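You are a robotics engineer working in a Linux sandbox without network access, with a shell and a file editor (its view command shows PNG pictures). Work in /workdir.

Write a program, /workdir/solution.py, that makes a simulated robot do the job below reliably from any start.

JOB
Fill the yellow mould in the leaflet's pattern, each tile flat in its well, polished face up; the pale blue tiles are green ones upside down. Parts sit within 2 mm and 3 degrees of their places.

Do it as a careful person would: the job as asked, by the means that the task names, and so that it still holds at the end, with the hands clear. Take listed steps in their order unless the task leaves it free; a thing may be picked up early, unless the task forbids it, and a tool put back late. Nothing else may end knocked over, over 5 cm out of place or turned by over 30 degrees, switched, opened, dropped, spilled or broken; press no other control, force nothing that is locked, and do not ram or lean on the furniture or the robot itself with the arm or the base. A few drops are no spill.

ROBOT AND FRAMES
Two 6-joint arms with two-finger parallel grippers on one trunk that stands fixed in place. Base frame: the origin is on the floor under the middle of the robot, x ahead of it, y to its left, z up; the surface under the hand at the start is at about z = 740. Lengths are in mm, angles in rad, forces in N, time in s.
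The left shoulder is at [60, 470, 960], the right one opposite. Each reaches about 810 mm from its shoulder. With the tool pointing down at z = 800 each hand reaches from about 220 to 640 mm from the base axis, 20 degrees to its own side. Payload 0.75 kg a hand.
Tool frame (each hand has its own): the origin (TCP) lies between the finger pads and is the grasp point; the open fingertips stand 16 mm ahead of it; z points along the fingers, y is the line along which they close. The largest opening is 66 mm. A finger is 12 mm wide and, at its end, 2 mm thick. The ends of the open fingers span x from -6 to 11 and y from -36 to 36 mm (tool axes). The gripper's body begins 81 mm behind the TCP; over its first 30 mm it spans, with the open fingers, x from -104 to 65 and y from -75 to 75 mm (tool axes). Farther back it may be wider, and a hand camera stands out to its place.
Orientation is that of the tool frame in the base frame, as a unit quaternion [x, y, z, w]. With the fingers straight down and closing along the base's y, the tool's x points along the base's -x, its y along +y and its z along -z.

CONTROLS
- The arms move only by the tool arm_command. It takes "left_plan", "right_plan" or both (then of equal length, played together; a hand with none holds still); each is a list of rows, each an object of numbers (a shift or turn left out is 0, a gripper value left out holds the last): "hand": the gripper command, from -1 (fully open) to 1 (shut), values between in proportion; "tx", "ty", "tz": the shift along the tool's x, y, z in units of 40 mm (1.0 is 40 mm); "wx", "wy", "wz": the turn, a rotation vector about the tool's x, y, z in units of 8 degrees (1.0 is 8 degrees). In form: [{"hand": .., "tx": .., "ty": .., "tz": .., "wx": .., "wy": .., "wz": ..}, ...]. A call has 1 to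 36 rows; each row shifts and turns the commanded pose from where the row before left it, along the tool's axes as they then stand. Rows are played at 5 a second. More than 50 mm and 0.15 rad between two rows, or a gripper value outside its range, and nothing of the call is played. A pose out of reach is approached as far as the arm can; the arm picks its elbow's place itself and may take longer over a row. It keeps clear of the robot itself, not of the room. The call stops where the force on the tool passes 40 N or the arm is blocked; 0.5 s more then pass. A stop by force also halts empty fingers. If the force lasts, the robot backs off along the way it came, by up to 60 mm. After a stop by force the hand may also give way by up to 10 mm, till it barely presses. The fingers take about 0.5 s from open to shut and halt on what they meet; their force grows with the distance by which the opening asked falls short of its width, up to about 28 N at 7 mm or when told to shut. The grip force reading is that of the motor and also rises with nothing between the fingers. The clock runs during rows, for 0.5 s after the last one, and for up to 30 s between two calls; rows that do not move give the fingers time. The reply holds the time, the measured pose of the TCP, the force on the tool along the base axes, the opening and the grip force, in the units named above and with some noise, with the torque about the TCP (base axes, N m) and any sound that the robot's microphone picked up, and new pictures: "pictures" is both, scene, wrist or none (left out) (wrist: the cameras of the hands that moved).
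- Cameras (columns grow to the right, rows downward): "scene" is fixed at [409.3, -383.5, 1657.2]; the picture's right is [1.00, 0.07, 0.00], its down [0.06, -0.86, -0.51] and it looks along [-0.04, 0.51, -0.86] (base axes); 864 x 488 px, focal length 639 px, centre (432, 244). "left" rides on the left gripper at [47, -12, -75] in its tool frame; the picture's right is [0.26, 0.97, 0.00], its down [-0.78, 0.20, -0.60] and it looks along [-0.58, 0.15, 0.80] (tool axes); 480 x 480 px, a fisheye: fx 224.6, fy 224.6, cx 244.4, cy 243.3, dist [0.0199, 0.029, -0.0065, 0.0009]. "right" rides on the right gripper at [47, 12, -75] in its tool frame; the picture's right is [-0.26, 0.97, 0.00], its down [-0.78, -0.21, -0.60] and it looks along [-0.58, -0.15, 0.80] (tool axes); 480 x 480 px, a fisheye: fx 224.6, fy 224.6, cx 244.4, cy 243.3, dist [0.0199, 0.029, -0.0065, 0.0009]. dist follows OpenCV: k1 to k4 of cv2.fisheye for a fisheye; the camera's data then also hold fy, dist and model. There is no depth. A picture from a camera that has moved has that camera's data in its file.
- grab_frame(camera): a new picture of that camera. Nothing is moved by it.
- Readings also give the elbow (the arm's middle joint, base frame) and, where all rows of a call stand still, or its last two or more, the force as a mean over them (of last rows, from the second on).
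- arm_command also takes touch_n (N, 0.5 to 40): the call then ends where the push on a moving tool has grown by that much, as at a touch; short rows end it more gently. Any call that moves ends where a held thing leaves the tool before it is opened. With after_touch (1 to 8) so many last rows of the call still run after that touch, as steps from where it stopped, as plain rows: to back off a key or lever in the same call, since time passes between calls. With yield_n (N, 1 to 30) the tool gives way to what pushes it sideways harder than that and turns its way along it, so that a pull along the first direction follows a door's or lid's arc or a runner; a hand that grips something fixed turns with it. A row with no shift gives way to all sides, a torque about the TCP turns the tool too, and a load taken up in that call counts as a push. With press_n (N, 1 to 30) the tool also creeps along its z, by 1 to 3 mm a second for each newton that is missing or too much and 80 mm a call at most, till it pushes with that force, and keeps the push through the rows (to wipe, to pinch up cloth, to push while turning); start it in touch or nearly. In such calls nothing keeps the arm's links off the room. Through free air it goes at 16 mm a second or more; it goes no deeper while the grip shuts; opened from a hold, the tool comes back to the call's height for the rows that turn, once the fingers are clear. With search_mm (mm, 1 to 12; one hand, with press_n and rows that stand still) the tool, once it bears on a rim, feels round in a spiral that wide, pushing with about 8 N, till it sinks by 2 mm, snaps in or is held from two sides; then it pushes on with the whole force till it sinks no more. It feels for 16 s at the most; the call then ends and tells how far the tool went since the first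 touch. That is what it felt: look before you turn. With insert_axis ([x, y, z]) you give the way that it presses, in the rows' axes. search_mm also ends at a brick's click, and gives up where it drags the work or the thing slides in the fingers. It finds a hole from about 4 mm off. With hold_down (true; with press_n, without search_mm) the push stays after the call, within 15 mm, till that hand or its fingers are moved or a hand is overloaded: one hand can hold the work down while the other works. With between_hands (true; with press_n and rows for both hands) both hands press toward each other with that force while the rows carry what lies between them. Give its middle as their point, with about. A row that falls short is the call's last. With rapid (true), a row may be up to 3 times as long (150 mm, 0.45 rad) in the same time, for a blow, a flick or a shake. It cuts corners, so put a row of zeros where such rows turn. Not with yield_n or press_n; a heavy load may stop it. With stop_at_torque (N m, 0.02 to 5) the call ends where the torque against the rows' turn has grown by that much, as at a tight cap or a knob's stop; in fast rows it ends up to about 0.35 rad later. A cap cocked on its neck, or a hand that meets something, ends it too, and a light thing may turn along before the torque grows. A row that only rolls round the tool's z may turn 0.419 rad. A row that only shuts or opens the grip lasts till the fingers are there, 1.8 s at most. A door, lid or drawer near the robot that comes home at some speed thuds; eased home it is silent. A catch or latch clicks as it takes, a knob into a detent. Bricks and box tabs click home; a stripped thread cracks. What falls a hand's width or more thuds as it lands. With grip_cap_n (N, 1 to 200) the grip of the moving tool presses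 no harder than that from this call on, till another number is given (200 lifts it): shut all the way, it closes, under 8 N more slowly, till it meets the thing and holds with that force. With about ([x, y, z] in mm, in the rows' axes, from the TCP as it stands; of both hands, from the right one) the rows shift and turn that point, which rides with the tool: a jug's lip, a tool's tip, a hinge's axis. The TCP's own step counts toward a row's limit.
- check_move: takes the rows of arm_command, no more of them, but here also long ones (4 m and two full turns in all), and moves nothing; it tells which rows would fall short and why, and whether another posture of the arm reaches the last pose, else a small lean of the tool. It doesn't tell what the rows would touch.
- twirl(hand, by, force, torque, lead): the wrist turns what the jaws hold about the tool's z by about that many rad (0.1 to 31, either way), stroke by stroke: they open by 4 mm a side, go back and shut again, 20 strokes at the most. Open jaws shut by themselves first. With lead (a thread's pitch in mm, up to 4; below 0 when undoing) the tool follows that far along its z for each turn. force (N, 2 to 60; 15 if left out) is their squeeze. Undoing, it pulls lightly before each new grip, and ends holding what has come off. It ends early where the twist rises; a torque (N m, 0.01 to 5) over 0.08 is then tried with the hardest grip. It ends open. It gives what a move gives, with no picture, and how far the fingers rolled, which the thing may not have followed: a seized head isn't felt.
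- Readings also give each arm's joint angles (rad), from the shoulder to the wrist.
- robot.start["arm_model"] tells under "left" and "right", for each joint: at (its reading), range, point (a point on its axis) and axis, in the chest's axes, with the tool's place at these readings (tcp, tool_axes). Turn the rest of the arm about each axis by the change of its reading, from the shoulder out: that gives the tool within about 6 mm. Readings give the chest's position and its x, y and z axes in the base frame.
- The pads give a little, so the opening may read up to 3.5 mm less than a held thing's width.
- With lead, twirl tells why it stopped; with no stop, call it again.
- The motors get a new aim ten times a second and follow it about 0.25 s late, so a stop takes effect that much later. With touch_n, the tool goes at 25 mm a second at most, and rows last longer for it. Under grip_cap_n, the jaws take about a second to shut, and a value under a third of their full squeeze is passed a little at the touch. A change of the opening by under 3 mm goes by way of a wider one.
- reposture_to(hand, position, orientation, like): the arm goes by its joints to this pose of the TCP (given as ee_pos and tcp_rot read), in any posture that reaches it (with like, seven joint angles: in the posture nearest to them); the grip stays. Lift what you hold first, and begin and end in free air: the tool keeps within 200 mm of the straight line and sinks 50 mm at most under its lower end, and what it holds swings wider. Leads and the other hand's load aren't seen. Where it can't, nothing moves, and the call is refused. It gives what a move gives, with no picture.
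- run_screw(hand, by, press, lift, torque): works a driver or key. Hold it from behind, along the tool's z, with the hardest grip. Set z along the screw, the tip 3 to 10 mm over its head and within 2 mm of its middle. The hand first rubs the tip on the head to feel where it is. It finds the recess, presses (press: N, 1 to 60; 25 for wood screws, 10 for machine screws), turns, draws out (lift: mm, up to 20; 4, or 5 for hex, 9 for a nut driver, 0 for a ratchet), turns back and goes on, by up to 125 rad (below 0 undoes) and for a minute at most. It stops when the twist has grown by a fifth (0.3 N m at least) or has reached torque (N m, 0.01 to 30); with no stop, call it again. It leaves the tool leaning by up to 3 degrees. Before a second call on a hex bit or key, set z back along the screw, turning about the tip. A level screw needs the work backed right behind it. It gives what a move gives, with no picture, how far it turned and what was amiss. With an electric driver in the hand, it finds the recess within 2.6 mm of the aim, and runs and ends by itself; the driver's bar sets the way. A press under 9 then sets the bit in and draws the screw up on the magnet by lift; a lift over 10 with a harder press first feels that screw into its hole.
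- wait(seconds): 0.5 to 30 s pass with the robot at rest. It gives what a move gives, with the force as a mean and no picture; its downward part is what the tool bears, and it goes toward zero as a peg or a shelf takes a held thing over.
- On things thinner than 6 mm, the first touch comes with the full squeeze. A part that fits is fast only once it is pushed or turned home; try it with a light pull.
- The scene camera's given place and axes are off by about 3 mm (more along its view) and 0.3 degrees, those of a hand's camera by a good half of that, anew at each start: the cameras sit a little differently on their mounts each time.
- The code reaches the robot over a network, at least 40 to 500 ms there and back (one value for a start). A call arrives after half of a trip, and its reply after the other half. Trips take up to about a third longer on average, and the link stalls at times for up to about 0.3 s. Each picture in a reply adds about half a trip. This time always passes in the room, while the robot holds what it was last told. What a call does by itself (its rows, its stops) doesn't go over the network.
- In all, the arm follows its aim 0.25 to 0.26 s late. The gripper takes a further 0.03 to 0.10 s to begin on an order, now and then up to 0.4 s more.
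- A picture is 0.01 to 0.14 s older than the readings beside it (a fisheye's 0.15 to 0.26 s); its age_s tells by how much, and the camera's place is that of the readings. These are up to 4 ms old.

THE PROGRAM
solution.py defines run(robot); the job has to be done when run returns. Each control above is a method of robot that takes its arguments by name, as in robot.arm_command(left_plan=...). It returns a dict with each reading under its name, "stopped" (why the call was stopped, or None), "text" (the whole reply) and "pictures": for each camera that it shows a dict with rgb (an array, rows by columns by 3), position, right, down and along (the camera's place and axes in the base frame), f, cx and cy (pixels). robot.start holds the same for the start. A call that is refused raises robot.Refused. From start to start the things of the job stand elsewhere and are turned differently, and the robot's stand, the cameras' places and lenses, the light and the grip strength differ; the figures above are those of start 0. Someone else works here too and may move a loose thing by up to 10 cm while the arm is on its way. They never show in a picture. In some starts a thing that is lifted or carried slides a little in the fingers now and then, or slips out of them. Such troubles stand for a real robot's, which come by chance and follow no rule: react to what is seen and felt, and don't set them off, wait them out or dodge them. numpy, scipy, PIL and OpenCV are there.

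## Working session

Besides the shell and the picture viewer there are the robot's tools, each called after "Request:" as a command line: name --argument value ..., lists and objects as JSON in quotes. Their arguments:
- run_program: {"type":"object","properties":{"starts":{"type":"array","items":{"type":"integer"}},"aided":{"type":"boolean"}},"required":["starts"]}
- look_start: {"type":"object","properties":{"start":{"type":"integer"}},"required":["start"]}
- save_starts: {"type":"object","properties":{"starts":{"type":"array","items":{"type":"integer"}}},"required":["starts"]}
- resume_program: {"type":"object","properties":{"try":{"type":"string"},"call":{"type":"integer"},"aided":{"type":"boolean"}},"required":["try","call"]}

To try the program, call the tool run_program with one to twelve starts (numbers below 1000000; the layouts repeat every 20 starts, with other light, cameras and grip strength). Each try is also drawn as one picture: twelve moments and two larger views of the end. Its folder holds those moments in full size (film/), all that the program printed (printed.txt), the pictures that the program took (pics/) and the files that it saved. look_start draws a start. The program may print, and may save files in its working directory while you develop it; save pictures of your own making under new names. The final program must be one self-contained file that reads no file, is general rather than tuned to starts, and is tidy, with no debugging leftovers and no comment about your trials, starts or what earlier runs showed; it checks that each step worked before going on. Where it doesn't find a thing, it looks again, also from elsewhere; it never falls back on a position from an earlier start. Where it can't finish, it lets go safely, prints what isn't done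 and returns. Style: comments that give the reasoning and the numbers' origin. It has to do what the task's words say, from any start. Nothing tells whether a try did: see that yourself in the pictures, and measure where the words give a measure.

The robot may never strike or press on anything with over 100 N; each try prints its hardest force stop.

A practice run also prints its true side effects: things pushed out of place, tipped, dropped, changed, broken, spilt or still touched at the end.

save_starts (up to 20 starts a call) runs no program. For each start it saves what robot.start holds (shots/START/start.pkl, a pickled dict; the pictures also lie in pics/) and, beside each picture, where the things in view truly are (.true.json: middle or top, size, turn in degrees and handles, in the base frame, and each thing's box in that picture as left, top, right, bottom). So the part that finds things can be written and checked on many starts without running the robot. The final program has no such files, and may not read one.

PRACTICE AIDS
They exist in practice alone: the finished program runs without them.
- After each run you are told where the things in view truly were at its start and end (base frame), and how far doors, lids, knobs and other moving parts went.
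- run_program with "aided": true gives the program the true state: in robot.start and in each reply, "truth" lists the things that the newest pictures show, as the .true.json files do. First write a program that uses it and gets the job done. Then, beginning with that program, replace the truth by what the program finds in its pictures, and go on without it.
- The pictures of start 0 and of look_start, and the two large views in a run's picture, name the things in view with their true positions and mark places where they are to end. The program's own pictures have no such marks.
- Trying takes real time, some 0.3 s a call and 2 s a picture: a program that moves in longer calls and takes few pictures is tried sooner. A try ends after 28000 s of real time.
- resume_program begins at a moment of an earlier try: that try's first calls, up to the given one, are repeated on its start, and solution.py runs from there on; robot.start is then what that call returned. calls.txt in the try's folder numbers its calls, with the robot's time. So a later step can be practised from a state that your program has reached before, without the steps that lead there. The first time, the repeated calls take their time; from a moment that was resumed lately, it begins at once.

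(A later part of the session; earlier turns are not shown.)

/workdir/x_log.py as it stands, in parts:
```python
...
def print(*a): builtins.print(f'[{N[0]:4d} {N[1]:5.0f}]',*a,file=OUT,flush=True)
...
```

Request:
run_program --starts '[220,221,222,223,224,225,226,227,228,229,231,233]'

```text
start 220: the program ran to its end; ended at 955 s after 493 calls; force stops 0; side effects: none; picture: runs/033_start220/film.png
truly, at the start (base frame, mm): sample mould middle [412.0, 215.0, 744.0], turned 7.0 degrees; red mosaic tile middle [588.0, 492.0, 760.0], turned -76.0 degrees; green mosaic tile middle [355.0, 435.0, 760.0], turned -75.0 degrees; green mosaic tile middle [493.0, -27.0, 760.0], turned -99.0 degrees; cream mosaic tile middle [491.0, 558.0, 760.0], turned -79.0 degrees; green mosaic tile middle [335.0, 522.0, 760.0], turned -82.0 degrees; red mosaic tile middle [572.0, -41.0, 760.0], turned -94.0 degrees; cream mosaic tile middle [413.0, 539.0, 760.0], turned -76.0 degrees; green mosaic tile middle [510.0, 473.0, 760.0], turned -75.0 degrees; green mosaic tile middle [322.0, -93.0, 760.0], turned -97.0 degrees; cream mosaic tile middle [414.0, -16.0, 760.0], turned -96.0 degrees; red mosaic tile middle [432.0, 454.0, 760.0], turned -74.0 degrees; green mosaic tile middle [401.0, -103.0, 760.0], turned -100.0 degrees; cream mosaic tile middle [569.0, 576.0, 760.0], turned -78.0 degrees; green mosaic tile middle [334.0, -6.0, 760.0], turned -96.0 degrees; green mosaic tile middle [481.0, -114.0, 760.0], turned -97.0 degrees
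truly, at the end (base frame, mm): sample mould middle [395.0, 225.0, 744.0], turned 7.0 degrees; red mosaic tile middle [373.0, 197.0, 747.0], turned -173.0 degrees; green mosaic tile middle [361.0, 298.0, 747.0], turned -83.0 degrees; green mosaic tile middle [317.0, 241.0, 747.0], turned 7.0 degrees; cream mosaic tile middle [424.0, 203.0, 747.0], turned -83.0 degrees; green mosaic tile middle [475.0, 209.0, 747.0], turned -83.0 degrees; red mosaic tile middle [329.0, 140.0, 747.0], turned -83.0 degrees; cream mosaic tile middle [367.0, 247.0, 747.0], turned -83.0 degrees; green mosaic tile middle [412.0, 304.0, 747.0], turned -83.0 degrees; green mosaic tile middle [430.0, 152.0, 747.0], turned -173.0 degrees; cream mosaic tile middle [480.0, 158.0, 747.0], turned -83.0 degrees; red mosaic tile middle [418.0, 253.0, 747.0], turned -83.0 degrees; green mosaic tile middle [379.0, 146.0, 747.0], turned -173.0 degrees; cream mosaic tile middle [310.0, 292.0, 747.0], turned -83.0 degrees; green mosaic tile middle [323.0, 191.0, 747.0], turned -173.0 degrees; green mosaic tile middle [469.0, 259.0, 747.0], turned -83.0 degrees

start 221: the program ran to its end; ended at 854 s after 496 calls; force stops 0; side effects: none; picture: runs/033_start221/film.png
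truly, at the start (base frame, mm): sample mould middle [488.0, 98.0, 744.0], turned 98.0 degrees; red mosaic tile middle [537.0, 339.0, 760.0], turned -95.0 degrees; green mosaic tile middle [298.0, 361.0, 760.0], turned -94.0 degrees; green mosaic tile middle [506.0, -111.0, 760.0], turned -90.0 degrees; cream mosaic tile middle [466.0, 434.0, 760.0], turned -98.0 degrees; green mosaic tile middle [307.0, 449.0, 760.0], turned -101.0 degrees; red mosaic tile middle [586.0, -111.0, 760.0], turned -85.0 degrees; cream mosaic tile middle [386.0, 440.0, 760.0], turned -94.0 degrees; green mosaic tile middle [457.0, 346.0, 760.0], turned -94.0 degrees; green mosaic tile middle [348.0, -203.0, 760.0], turned -88.0 degrees; cream mosaic tile middle [426.0, -112.0, 760.0], turned -87.0 degrees; red mosaic tile middle [377.0, 354.0, 760.0], turned -92.0 degrees; green mosaic tile middle [428.0, -200.0, 760.0], turned -91.0 degrees; cream mosaic tile middle [545.0, 426.0, 760.0], turned -96.0 degrees; green mosaic tile middle [346.0, -116.0, 760.0], turned -86.0 degrees; green mosaic tile middle [508.0, -198.0, 760.0], turned -88.0 degrees
truly, at the end (base frame, mm): sample mould middle [484.0, 113.0, 744.0], turned 98.0 degrees; red mosaic tile middle [506.0, 142.0, 747.0], turned -172.0 degrees; green mosaic tile middle [412.0, 78.0, 747.0], turned -172.0 degrees; green mosaic tile middle [405.0, 128.0, 747.0], turned 98.0 degrees; cream mosaic tile middle [398.0, 179.0, 747.0], turned -172.0 degrees; green mosaic tile middle [563.0, 98.0, 747.0], turned -82.0 degrees; red mosaic tile middle [462.0, 85.0, 747.0], turned -82.0 degrees; cream mosaic tile middle [455.0, 135.0, 747.0], turned -172.0 degrees; green mosaic tile middle [499.0, 192.0, 747.0], turned -82.0 degrees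; green mosaic tile middle [557.0, 148.0, 747.0], turned -173.0 degrees; cream mosaic tile middle [570.0, 48.0, 747.0], turned -82.0 degrees; red mosaic tile middle [550.0, 199.0, 747.0], turned -82.0 degrees; green mosaic tile middle [520.0, 41.0, 747.0], turned -82.0 degrees; cream mosaic tile middle [513.0, 91.0, 747.0], turned -172.0 degrees; green mosaic tile middle [449.0, 185.0, 747.0], turned -172.0 degrees; green mosaic tile middle [469.0, 34.0, 747.0], turned 8.0 degrees

start 222: the program ran to its end; ended at 1067 s after 555 calls; force stops 0; side effects: none; picture: runs/033_start222/film.png
truly, at the start (base frame, mm): sample mould middle [361.0, 55.0, 744.0], turned -7.0 degrees; red mosaic tile middle [541.0, 315.0, 760.0], turned -87.0 degrees; green mosaic tile middle [302.0, 302.0, 760.0], turned -85.0 degrees; green mosaic tile middle [447.0, -154.0, 760.0], turned -78.0 degrees; cream mosaic tile middle [457.0, 399.0, 760.0], turned -90.0 degrees; green mosaic tile middle [298.0, 390.0, 760.0], turned -92.0 degrees; red mosaic tile middle [525.0, -138.0, 760.0], turned -73.0 degrees; cream mosaic tile middle [377.0, 393.0, 760.0], turned -86.0 degrees; green mosaic tile middle [461.0, 311.0, 760.0], turned -86.0 degrees; green mosaic tile middle [310.0, -276.0, 760.0], turned -76.0 degrees; cream mosaic tile middle [368.0, -171.0, 760.0], turned -75.0 degrees; red mosaic tile middle [381.0, 307.0, 760.0], turned -84.0 degrees; green mosaic tile middle [388.0, -257.0, 760.0], turned -79.0 degrees; cream mosaic tile middle [537.0, 402.0, 760.0], turned -88.0 degrees; green mosaic tile middle [291.0, -191.0, 760.0], turned -75.0 degrees; green mosaic tile middle [466.0, -239.0, 760.0], turned -76.0 degrees
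truly, at the end (base frame, mm): sample mould middle [357.0, 58.0, 744.0], turned -4.0 degrees; red mosaic tile middle [385.0, 82.0, 747.0], turned -94.0 degrees; green mosaic tile middle [432.0, 27.0, 747.0], turned -94.0 degrees; green mosaic tile middle [283.0, 89.0, 747.0], turned 86.0 degrees; cream mosaic tile middle [381.0, 31.0, 747.0], turned 176.0 degrees; green mosaic tile middle [435.0, 78.0, 747.0], turned -94.0 degrees; red mosaic tile middle [330.0, 35.0, 747.0], turned -4.0 degrees; cream mosaic tile middle [334.0, 86.0, 747.0], turned 176.0 degrees; green mosaic tile middle [388.0, 133.0, 747.0], turned -94.0 degrees; green mosaic tile middle [337.0, 137.0, 747.0], turned 176.0 degrees; cream mosaic tile middle [428.0, -23.0, 747.0], turned -4.0 degrees; red mosaic tile middle [439.0, 129.0, 747.0], turned -94.0 degrees; green mosaic tile middle [327.0, -16.0, 747.0], turned -4.0 degrees; cream mosaic tile middle [286.0, 140.0, 747.0], turned 176.0 degrees; green mosaic tile middle [279.0, 38.0, 747.0], turned 86.0 degrees; green mosaic tile middle [377.0, -20.0, 747.0], turned -4.0 degrees
Setback: stopped in row 3 (left hand): the held thing left the tool; the commanded pose is now the measured one
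Setback: stopped in row 9 (right hand): the held thing left the tool; the commanded pose is now the measured one

start 223: the program ran to its end; ended at 1067 s after 598 calls; force stops 0; side effects: none; picture: runs/033_start223/film.png
truly, at the start (base frame, mm): sample mould middle [547.0, 121.0, 744.0], turned 44.0 degrees; red mosaic tile middle [659.0, 353.0, 760.0], turned -92.0 degrees; green mosaic tile middle [419.0, 360.0, 760.0], turned -90.0 degrees; green mosaic tile middle [543.0, -143.0, 760.0], turned -85.0 degrees; cream mosaic tile middle [583.0, 443.0, 760.0], turned -95.0 degrees; green mosaic tile middle [423.0, 449.0, 760.0], turned -97.0 degrees; red mosaic tile middle [623.0, -137.0, 760.0], turned -80.0 degrees; cream mosaic tile middle [503.0, 444.0, 760.0], turned -91.0 degrees; green mosaic tile middle [579.0, 355.0, 760.0], turned -91.0 degrees; green mosaic tile middle [394.0, -249.0, 760.0], turned -83.0 degrees; cream mosaic tile middle [464.0, -151.0, 760.0], turned -82.0 degrees; red mosaic tile middle [499.0, 358.0, 760.0], turned -89.0 degrees; green mosaic tile middle [473.0, -239.0, 760.0], turned -86.0 degrees; cream mosaic tile middle [663.0, 440.0, 760.0], turned -93.0 degrees; green mosaic tile middle [384.0, -162.0, 760.0], turned -82.0 degrees; green mosaic tile middle [553.0, -230.0, 760.0], turned -83.0 degrees
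truly, at the end (base frame, mm): sample mould middle [537.0, 113.0, 744.0], turned 42.0 degrees; red mosaic tile middle [535.0, 77.0, 747.0], turned -138.0 degrees; green mosaic tile middle [611.0, 145.0, 747.0], turned -138.0 degrees; green mosaic tile middle [463.0, 81.0, 747.0], turned 132.0 degrees; cream mosaic tile middle [430.0, 119.0, 747.0], turned -138.0 degrees; green mosaic tile middle [505.0, 187.0, 747.0], turned -138.0 degrees; red mosaic tile middle [539.0, 149.0, 747.0], turned -48.0 degrees; cream mosaic tile middle [501.0, 115.0, 747.0], turned -138.0 degrees; green mosaic tile middle [577.0, 183.0, 747.0], turned -138.0 degrees; green mosaic tile middle [467.0, 153.0, 747.0], turned 132.0 degrees; cream mosaic tile middle [573.0, 111.0, 747.0], turned -48.0 degrees; red mosaic tile middle [544.0, 221.0, 747.0], turned -138.0 degrees; green mosaic tile middle [607.0, 73.0, 747.0], turned -138.0 degrees; cream mosaic tile middle [645.0, 107.0, 747.0], turned -138.0 degrees; green mosaic tile middle [497.0, 43.0, 747.0], turned 132.0 degrees; green mosaic tile middle [569.0, 39.0, 747.0], turned -48.0 degrees
Setback: the tile isn't seen

start 224: the program ran to its end; ended at 1006 s after 523 calls; force stops 0; side effects: none; picture: runs/033_start224/film.png
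truly, at the start (base frame, mm): sample mould middle [428.0, 104.0, 744.0], turned 86.0 degrees; red mosaic tile middle [540.0, 331.0, 760.0], turned -99.0 degrees; green mosaic tile middle [303.0, 369.0, 760.0], turned -98.0 degrees; green mosaic tile middle [412.0, -112.0, 760.0], turned -87.0 degrees; cream mosaic tile middle [476.0, 430.0, 760.0], turned -102.0 degrees; green mosaic tile middle [318.0, 456.0, 760.0], turned -104.0 degrees; red mosaic tile middle [492.0, -109.0, 760.0], turned -82.0 degrees; cream mosaic tile middle [397.0, 442.0, 760.0], turned -98.0 degrees; green mosaic tile middle [461.0, 343.0, 760.0], turned -98.0 degrees; green mosaic tile middle [258.0, -212.0, 760.0], turned -85.0 degrees; cream mosaic tile middle [332.0, -117.0, 760.0], turned -84.0 degrees; red mosaic tile middle [382.0, 356.0, 760.0], turned -96.0 degrees; green mosaic tile middle [338.0, -205.0, 760.0], turned -88.0 degrees; cream mosaic tile middle [555.0, 417.0, 760.0], turned -100.0 degrees; green mosaic tile middle [252.0, -125.0, 760.0], turned -84.0 degrees; green mosaic tile middle [418.0, -200.0, 760.0], turned -85.0 degrees
truly, at the end (base frame, mm): sample mould middle [413.0, 128.0, 744.0], turned 88.0 degrees; red mosaic tile middle [440.0, 153.0, 747.0], turned -92.0 degrees; green mosaic tile middle [336.0, 106.0, 747.0], turned 178.0 degrees; green mosaic tile middle [488.0, 100.0, 747.0], turned 178.0 degrees; cream mosaic tile middle [438.0, 102.0, 747.0], turned -92.0 degrees; green mosaic tile middle [491.0, 151.0, 747.0], turned -92.0 degrees; red mosaic tile middle [387.0, 104.0, 747.0], turned -92.0 degrees; cream mosaic tile middle [340.0, 208.0, 747.0], turned -92.0 degrees; green mosaic tile middle [441.0, 204.0, 747.0], turned -92.0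 degrees; green mosaic tile middle [338.0, 157.0, 747.0], turned 178.0 degrees; cream mosaic tile middle [487.0, 49.0, 747.0], turned -2.0 degrees; red mosaic tile middle [492.0, 202.0, 747.0], turned -92.0 degrees; green mosaic tile middle [436.0, 51.0, 747.0], turned -2.0 degrees; cream mosaic tile middle [389.0, 155.0, 747.0], turned -92.0 degrees; green mosaic tile middle [390.0, 206.0, 747.0], turned 178.0 degrees; green mosaic tile middle [385.0, 53.0, 747.0], turned -2.0 degrees

start 225: the program ran to its end; ended at 964 s after 557 calls; force stops 0; side effects: none; picture: runs/033_start225/film.png
truly, at the start (base frame, mm): sample mould middle [522.0, -9.0, 744.0], turned 93.0 degrees; red mosaic tile middle [650.0, 284.0, 760.0], turned -76.0 degrees; green mosaic tile middle [417.0, 227.0, 760.0], turned -75.0 degrees; green mosaic tile middle [499.0, -193.0, 760.0], turned -88.0 degrees; cream mosaic tile middle [553.0, 351.0, 760.0], turned -79.0 degrees; green mosaic tile middle [397.0, 313.0, 760.0], turned -82.0 degrees; red mosaic tile middle [579.0, -191.0, 760.0], turned -83.0 degrees; cream mosaic tile middle [475.0, 331.0, 760.0], turned -76.0 degrees; green mosaic tile middle [573.0, 265.0, 760.0], turned -75.0 degrees; green mosaic tile middle [344.0, -290.0, 760.0], turned -86.0 degrees; cream mosaic tile middle [419.0, -197.0, 760.0], turned -85.0 degrees; red mosaic tile middle [495.0, 246.0, 760.0], turned -73.0 degrees; green mosaic tile middle [424.0, -285.0, 760.0], turned -89.0 degrees; cream mosaic tile middle [630.0, 369.0, 760.0], turned -77.0 degrees; green mosaic tile middle [339.0, -203.0, 760.0], turned -85.0 degrees; green mosaic tile middle [504.0, -280.0, 760.0], turned -86.0 degrees
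truly, at the end (base frame, mm): sample mould middle [518.0, -2.0, 744.0], turned 94.0 degrees; red mosaic tile middle [589.0, 79.0, 747.0], turned -86.0 degrees; green mosaic tile middle [596.0, -23.0, 747.0], turned 94.0 degrees; green mosaic tile middle [538.0, 76.0, 747.0], turned 94.0 degrees; cream mosaic tile middle [491.0, 22.0, 747.0], turned -176.0 degrees; green mosaic tile middle [498.0, -80.0, 747.0], turned -176.0 degrees; red mosaic tile middle [494.0, -29.0, 747.0], turned 3.0 degrees; cream mosaic tile middle [436.0, 69.0, 747.0], turned -176.0 degrees; green mosaic tile middle [487.0, 73.0, 747.0], turned -176.0 degrees; green mosaic tile middle [593.0, 28.0, 747.0], turned 94.0 degrees; cream mosaic tile middle [599.0, -74.0, 747.0], turned -176.0 degrees; red mosaic tile middle [542.0, 25.0, 747.0], turned -86.0 degrees; green mosaic tile middle [443.0, -33.0, 747.0], turned 3.0 degrees; cream mosaic tile middle [545.0, -26.0, 747.0], turned -176.0 degrees; green mosaic tile middle [440.0, 19.0, 747.0], turned 94.0 degrees; green mosaic tile middle [548.0, -77.0, 747.0], turned 4.0 degrees

start 226: the program ran to its end; ended at 1123 s after 676 calls; force stops 0; side effects: none; picture: runs/033_start226/film.png
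truly, at the start (base frame, mm): sample mould middle [540.0, 97.0, 744.0], turned -104.0 degrees; red mosaic tile middle [643.0, 338.0, 760.0], turned -97.0 degrees; green mosaic tile middle [405.0, 367.0, 760.0], turned -95.0 degrees; green mosaic tile middle [563.0, -136.0, 760.0], turned -81.0 degrees; cream mosaic tile middle [575.0, 435.0, 760.0], turned -100.0 degrees; green mosaic tile middle [417.0, 455.0, 760.0], turned -102.0 degrees; red mosaic tile middle [642.0, -125.0, 760.0], turned -76.0 degrees; cream mosaic tile middle [496.0, 444.0, 760.0], turned -96.0 degrees; green mosaic tile middle [564.0, 348.0, 760.0], turned -96.0 degrees; green mosaic tile middle [420.0, -251.0, 760.0], turned -80.0 degrees; cream mosaic tile middle [484.0, -149.0, 760.0], turned -78.0 degrees; red mosaic tile middle [484.0, 358.0, 760.0], turned -94.0 degrees; green mosaic tile middle [499.0, -236.0, 760.0], turned -82.0 degrees; cream mosaic tile middle [655.0, 425.0, 760.0], turned -98.0 degrees; green mosaic tile middle [405.0, -164.0, 760.0], turned -78.0 degrees; green mosaic tile middle [577.0, -223.0, 760.0], turned -79.0 degrees
truly, at the end (base frame, mm): sample mould middle [549.0, 116.0, 744.0], turned -105.0 degrees; red mosaic tile middle [642.0, 171.0, 747.0], turned -105.0 degrees; green mosaic tile middle [504.0, 49.0, 747.0], turned -104.0 degrees; green mosaic tile middle [468.0, 111.0, 747.0], turned 165.0 degrees; cream mosaic tile middle [530.0, 148.0, 747.0], turned -105.0 degrees; green mosaic tile middle [592.0, 184.0, 747.0], turned -104.0 degrees; red mosaic tile middle [455.0, 62.0, 747.0], turned -14.0 degrees; cream mosaic tile middle [493.0, 210.0, 747.0], turned -105.0 degrees; green mosaic tile middle [543.0, 197.0, 747.0], turned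 -104.0 degrees; green mosaic tile middle [616.0, 73.0, 747.0], turned 165.0 degrees; cream mosaic tile middle [567.0, 85.0, 747.0], turned -14.0 degrees; red mosaic tile middle [579.0, 135.0, 747.0], turned -104.0 degrees; green mosaic tile middle [481.0, 161.0, 747.0], turned -104.0 degrees; cream mosaic tile middle [603.0, 24.0, 747.0], turned -105.0 degrees; green mosaic tile middle [629.0, 122.0, 747.0], turned 165.0 degrees; green mosaic tile middle [554.0, 36.0, 747.0], turned -15.0 degrees
Setback: stopped in row 19 (left hand): the held thing left the tool; the commanded pose is now the measured one
Setback: stopped in row 6 (right hand): the held thing left the tool; the commanded pose is now the measured one

start 227: the program ran to its end; ended at 950 s after 515 calls; force stops 0; side effects: none; picture: runs/033_start227/film.png
truly, at the start (base frame, mm): sample mould middle [418.0, 126.0, 744.0], turned 178.0 degrees; red mosaic tile middle [616.0, 327.0, 760.0], turned -87.0 degrees; green mosaic tile middle [376.0, 314.0, 760.0], turned -85.0 degrees; green mosaic tile middle [507.0, -128.0, 760.0], turned -102.0 degrees; cream mosaic tile middle [532.0, 410.0, 760.0], turned -90.0 degrees; green mosaic tile middle [372.0, 403.0, 760.0], turned -92.0 degrees; red mosaic tile middle [585.0, -145.0, 760.0], turned -97.0 degrees; cream mosaic tile middle [452.0, 405.0, 760.0], turned -86.0 degrees; green mosaic tile middle [536.0, 322.0, 760.0], turned -86.0 degrees; green mosaic tile middle [333.0, -185.0, 760.0], turned -100.0 degrees; cream mosaic tile middle [429.0, -113.0, 760.0], turned -99.0 degrees; red mosaic tile middle [456.0, 319.0, 760.0], turned -84.0 degrees; green mosaic tile middle [412.0, -199.0, 760.0], turned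 -103.0 degrees; cream mosaic tile middle [612.0, 414.0, 760.0], turned -88.0 degrees; green mosaic tile middle [350.0, -99.0, 760.0], turned -99.0 degrees; green mosaic tile middle [491.0, -214.0, 760.0], turned -100.0 degrees
truly, at the end (base frame, mm): sample mould middle [404.0, 137.0, 744.0], turned 178.0 degrees; red mosaic tile middle [378.0, 113.0, 747.0], turned 178.0 degrees; green mosaic tile middle [327.0, 114.0, 747.0], turned 178.0 degrees; green mosaic tile middle [381.0, 214.0, 747.0], turned 178.0 degrees; cream mosaic tile middle [330.0, 216.0, 747.0], turned -92.0 degrees; green mosaic tile middle [432.0, 213.0, 747.0], turned -91.0 degrees; red mosaic tile middle [326.0, 63.0, 747.0], turned -2.0 degrees; cream mosaic tile middle [379.0, 163.0, 747.0], turned -92.0 degrees; green mosaic tile middle [428.0, 60.0, 747.0], turned -91.0 degrees; green mosaic tile middle [480.0, 110.0, 747.0], turned -92.0 degrees; cream mosaic tile middle [478.0, 59.0, 747.0], turned -92.0 degrees; red mosaic tile middle [430.0, 162.0, 747.0], turned -92.0 degrees; green mosaic tile middle [328.0, 165.0, 747.0], turned -92.0 degrees; cream mosaic tile middle [429.0, 111.0, 747.0], turned -92.0 degrees; green mosaic tile middle [482.0, 160.0, 747.0], turned -92.0 degrees; green mosaic tile middle [377.0, 61.0, 747.0], turned 178.0 degrees
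Setback: stopped in row 12 (right hand): the held thing left the tool; the commanded pose is now the measured one

start 228: the program ran to its end; ended at 932 s after 532 calls; force stops 0; side effects: none; picture: runs/033_start228/film.png
truly, at the start (base frame, mm): sample mould middle [400.0, 115.0, 744.0], turned 164.0 degrees; red mosaic tile middle [500.0, 412.0, 760.0], turned -89.0 degrees; green mosaic tile middle [260.0, 409.0, 760.0], turned -88.0 degrees; green mosaic tile middle [470.0, -103.0, 760.0], turned -97.0 degrees; cream mosaic tile middle [420.0, 499.0, 760.0], turned -92.0 degrees; green mosaic tile middle [260.0, 498.0, 760.0], turned -95.0 degrees; red mosaic tile middle [550.0, -115.0, 760.0], turned -93.0 degrees; cream mosaic tile middle [340.0, 497.0, 760.0], turned -89.0 degrees; green mosaic tile middle [420.0, 411.0, 760.0], turned -88.0 degrees; green mosaic tile middle [301.0, -174.0, 760.0], turned -96.0 degrees; cream mosaic tile middle [391.0, -94.0, 760.0], turned -95.0 degrees; red mosaic tile middle [340.0, 410.0, 760.0], turned -86.0 degrees; green mosaic tile middle [381.0, -181.0, 760.0], turned -98.0 degrees; cream mosaic tile middle [500.0, 499.0, 760.0], turned -90.0 degrees; green mosaic tile middle [311.0, -87.0, 760.0], turned -94.0 degrees; green mosaic tile middle [460.0, -190.0, 760.0], turned -96.0 degrees
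truly, at the end (base frame, mm): sample mould middle [391.0, 134.0, 744.0], turned 165.0 degrees; red mosaic tile middle [485.0, 188.0, 747.0], turned -105.0 degrees; green mosaic tile middle [346.0, 67.0, 747.0], turned -105.0 degrees; green mosaic tile middle [471.0, 139.0, 747.0], turned -105.0 degrees; cream mosaic tile middle [409.0, 102.0, 747.0], turned -105.0 degrees; green mosaic tile middle [386.0, 215.0, 747.0], turned -105.0 degrees; red mosaic tile middle [297.0, 80.0, 747.0], turned -15.0 degrees; cream mosaic tile middle [337.0, 228.0, 747.0], turned -105.0 degrees; green mosaic tile middle [458.0, 89.0, 747.0], turned -105.0 degrees; green mosaic tile middle [311.0, 130.0, 747.0], turned -105.0 degrees; cream mosaic tile middle [445.0, 40.0, 747.0], turned 75.0 degrees; red mosaic tile middle [360.0, 116.0, 747.0], turned -105.0 degrees; green mosaic tile middle [324.0, 179.0, 747.0], turned -105.0 degrees; cream mosaic tile middle [373.0, 165.0, 747.0], turned -105.0 degrees; green mosaic tile middle [435.0, 201.0, 747.0], turned -105.0 degrees; green mosaic tile middle [396.0, 53.0, 747.0], turned -15.0 degrees

start 229: the program ran to its end; ended at 883 s after 485 calls; force stops 0; side effects: none; picture: runs/033_start229/film.png
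truly, at the start (base frame, mm): sample mould middle [400.0, 109.0, 744.0], turned -173.0 degrees; red mosaic tile middle [526.0, 316.0, 760.0], turned -102.0 degrees; green mosaic tile middle [291.0, 365.0, 760.0], turned -100.0 degrees; green mosaic tile middle [420.0, -95.0, 760.0], turned -85.0 degrees; cream mosaic tile middle [466.0, 418.0, 760.0], turned -105.0 degrees; green mosaic tile middle [310.0, 452.0, 760.0], turned -107.0 degrees; red mosaic tile middle [500.0, -89.0, 760.0], turned -80.0 degrees; cream mosaic tile middle [388.0, 434.0, 760.0], turned -101.0 degrees; green mosaic tile middle [447.0, 332.0, 760.0], turned -101.0 degrees; green mosaic tile middle [270.0, -201.0, 760.0], turned -83.0 degrees; cream mosaic tile middle [340.0, -104.0, 760.0], turned -82.0 degrees; red mosaic tile middle [369.0, 349.0, 760.0], turned -99.0 degrees; green mosaic tile middle [350.0, -191.0, 760.0], turned -86.0 degrees; cream mosaic tile middle [545.0, 401.0, 760.0], turned -103.0 degrees; green mosaic tile middle [261.0, -114.0, 760.0], turned -82.0 degrees; green mosaic tile middle [429.0, -183.0, 760.0], turned -83.0 degrees
truly, at the end (base frame, mm): sample mould middle [406.0, 113.0, 744.0], turned -172.0 degrees; red mosaic tile middle [428.0, 142.0, 747.0], turned -172.0 degrees; green mosaic tile middle [442.0, 41.0, 747.0], turned -172.0 degrees; green mosaic tile middle [327.0, 127.0, 747.0], turned 99.0 degrees; cream mosaic tile middle [377.0, 135.0, 747.0], turned -172.0 degrees; green mosaic tile middle [485.0, 99.0, 747.0], turned -172.0 degrees; red mosaic tile middle [385.0, 85.0, 747.0], turned 8.0 degrees; cream mosaic tile middle [319.0, 178.0, 747.0], turned -172.0 degrees; green mosaic tile middle [420.0, 193.0, 747.0], turned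 -172.0 degrees; green mosaic tile middle [478.0, 149.0, 747.0], turned -172.0 degrees; cream mosaic tile middle [493.0, 49.0, 747.0], turned -82.0 degrees; red mosaic tile middle [470.0, 200.0, 747.0], turned -82.0 degrees; green mosaic tile middle [392.0, 34.0, 747.0], turned 8.0 degrees; cream mosaic tile middle [435.0, 92.0, 747.0], turned -172.0 degrees; green mosaic tile middle [370.0, 185.0, 747.0], turned -172.0 degrees; green mosaic tile middle [334.0, 77.0, 747.0], turned 8.0 degrees

start 231: the program ran to its end; ended at 1008 s after 598 calls; force stops 0; side effects: none; picture: runs/033_start231/film.png
truly, at the start (base frame, mm): sample mould middle [334.0, 215.0, 744.0], turned -8.0 degrees; red mosaic tile middle [516.0, 411.0, 760.0], turned -92.0 degrees; green mosaic tile middle [276.0, 419.0, 760.0], turned -90.0 degrees; green mosaic tile middle [475.0, -1.0, 760.0], turned -96.0 degrees; cream mosaic tile middle [440.0, 501.0, 760.0], turned -95.0 degrees; green mosaic tile middle [280.0, 507.0, 760.0], turned -97.0 degrees; red mosaic tile middle [555.0, -10.0, 760.0], turned -91.0 degrees; cream mosaic tile middle [360.0, 503.0, 760.0], turned -91.0 degrees; green mosaic tile middle [436.0, 413.0, 760.0], turned -91.0 degrees; green mosaic tile middle [308.0, -75.0, 760.0], turned -94.0 degrees; cream mosaic tile middle [396.0, 7.0, 760.0], turned -93.0 degrees; red mosaic tile middle [356.0, 416.0, 760.0], turned -89.0 degrees; green mosaic tile middle [388.0, -81.0, 760.0], turned -97.0 degrees; cream mosaic tile middle [520.0, 498.0, 760.0], turned -93.0 degrees; green mosaic tile middle [316.0, 12.0, 760.0], turned -93.0 degrees; green mosaic tile middle [467.0, -88.0, 760.0], turned -94.0 degrees
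truly, at the end (base frame, mm): sample mould middle [362.0, 224.0, 744.0], turned -9.0 degrees; red mosaic tile middle [390.0, 245.0, 747.0], turned -99.0 degrees; green mosaic tile middle [398.0, 296.0, 747.0], turned -99.0 degrees; green mosaic tile middle [433.0, 187.0, 747.0], turned -9.0 degrees; cream mosaic tile middle [382.0, 195.0, 747.0], turned -99.0 degrees; green mosaic tile middle [348.0, 304.0, 747.0], turned -99.0 degrees; red mosaic tile middle [274.0, 161.0, 747.0], turned -99.0 degrees; cream mosaic tile middle [425.0, 137.0, 747.0], turned -99.0 degrees; green mosaic tile middle [441.0, 238.0, 747.0], turned -99.0 degrees; green mosaic tile middle [375.0, 145.0, 747.0], turned -99.0 degrees; cream mosaic tile middle [297.0, 311.0, 747.0], turned -99.0 degrees; red mosaic tile middle [449.0, 288.0, 747.0], turned -99.0 degrees; green mosaic tile middle [290.0, 261.0, 747.0], turned -9.0 degrees; cream mosaic tile middle [340.0, 253.0, 747.0], turned -99.0 degrees; green mosaic tile middle [282.0, 211.0, 747.0], turned -99.0 degrees; green mosaic tile middle [324.0, 153.0, 747.0], turned 81.0 degrees
Setback: stopped in row 11 (left hand): the held thing left the tool; the commanded pose is now the measured one

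start 233: the program ran to its end; ended at 1160 s after 608 calls; force stops 0; side effects: none; picture: runs/033_start233/film.png
truly, at the start (base frame, mm): sample mould middle [486.0, 206.0, 744.0], turned 25.0 degrees; red mosaic tile middle [636.0, 440.0, 760.0], turned -95.0 degrees; green mosaic tile middle [397.0, 463.0, 760.0], turned -94.0 degrees; green mosaic tile middle [501.0, -18.0, 760.0], turned -87.0 degrees; cream mosaic tile middle [566.0, 535.0, 760.0], turned -98.0 degrees; green mosaic tile middle [407.0, 551.0, 760.0], turned -101.0 degrees; red mosaic tile middle [581.0, -15.0, 760.0], turned -82.0 degrees; cream mosaic tile middle [486.0, 542.0, 760.0], turned -95.0 degrees; green mosaic tile middle [557.0, 448.0, 760.0], turned -94.0 degrees; green mosaic tile middle [348.0, -117.0, 760.0], turned -86.0 degrees; cream mosaic tile middle [422.0, -23.0, 760.0], turned -84.0 degrees; red mosaic tile middle [477.0, 456.0, 760.0], turned -93.0 degrees; green mosaic tile middle [427.0, -111.0, 760.0], turned -88.0 degrees; cream mosaic tile middle [645.0, 527.0, 760.0], turned -97.0 degrees; green mosaic tile middle [342.0, -30.0, 760.0], turned -84.0 degrees; green mosaic tile middle [507.0, -106.0, 760.0], turned -85.0 degrees
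truly, at the end (base frame, mm): sample mould middle [469.0, 211.0, 744.0], turned 26.0 degrees; red mosaic tile middle [457.0, 177.0, 747.0], turned -154.0 degrees; green mosaic tile middle [527.0, 267.0, 747.0], turned -155.0 degrees; green mosaic tile middle [411.0, 155.0, 747.0], turned -64.0 degrees; cream mosaic tile middle [367.0, 247.0, 747.0], turned -155.0 degrees; green mosaic tile middle [479.0, 131.0, 747.0], turned -154.0 degrees; red mosaic tile middle [434.0, 109.0, 747.0], turned -64.0 degrees; cream mosaic tile middle [435.0, 223.0, 747.0], turned -155.0 degrees; green mosaic tile middle [459.0, 291.0, 747.0], turned -154.0 degrees; green mosaic tile middle [413.0, 269.0, 747.0], turned -154.0 degrees; cream mosaic tile middle [571.0, 176.0, 747.0], turned -64.0 degrees; red mosaic tile middle [481.0, 245.0, 747.0], turned -154.0 degrees; green mosaic tile middle [525.0, 153.0, 747.0], turned 116.0 degrees; cream mosaic tile middle [503.0, 199.0, 747.0], turned -154.0 degrees; green mosaic tile middle [389.0, 201.0, 747.0], turned -154.0 degrees; green mosaic tile middle [549.0, 221.0, 747.0], turned -65.0 degrees
Setback: something is in the hand's way
```

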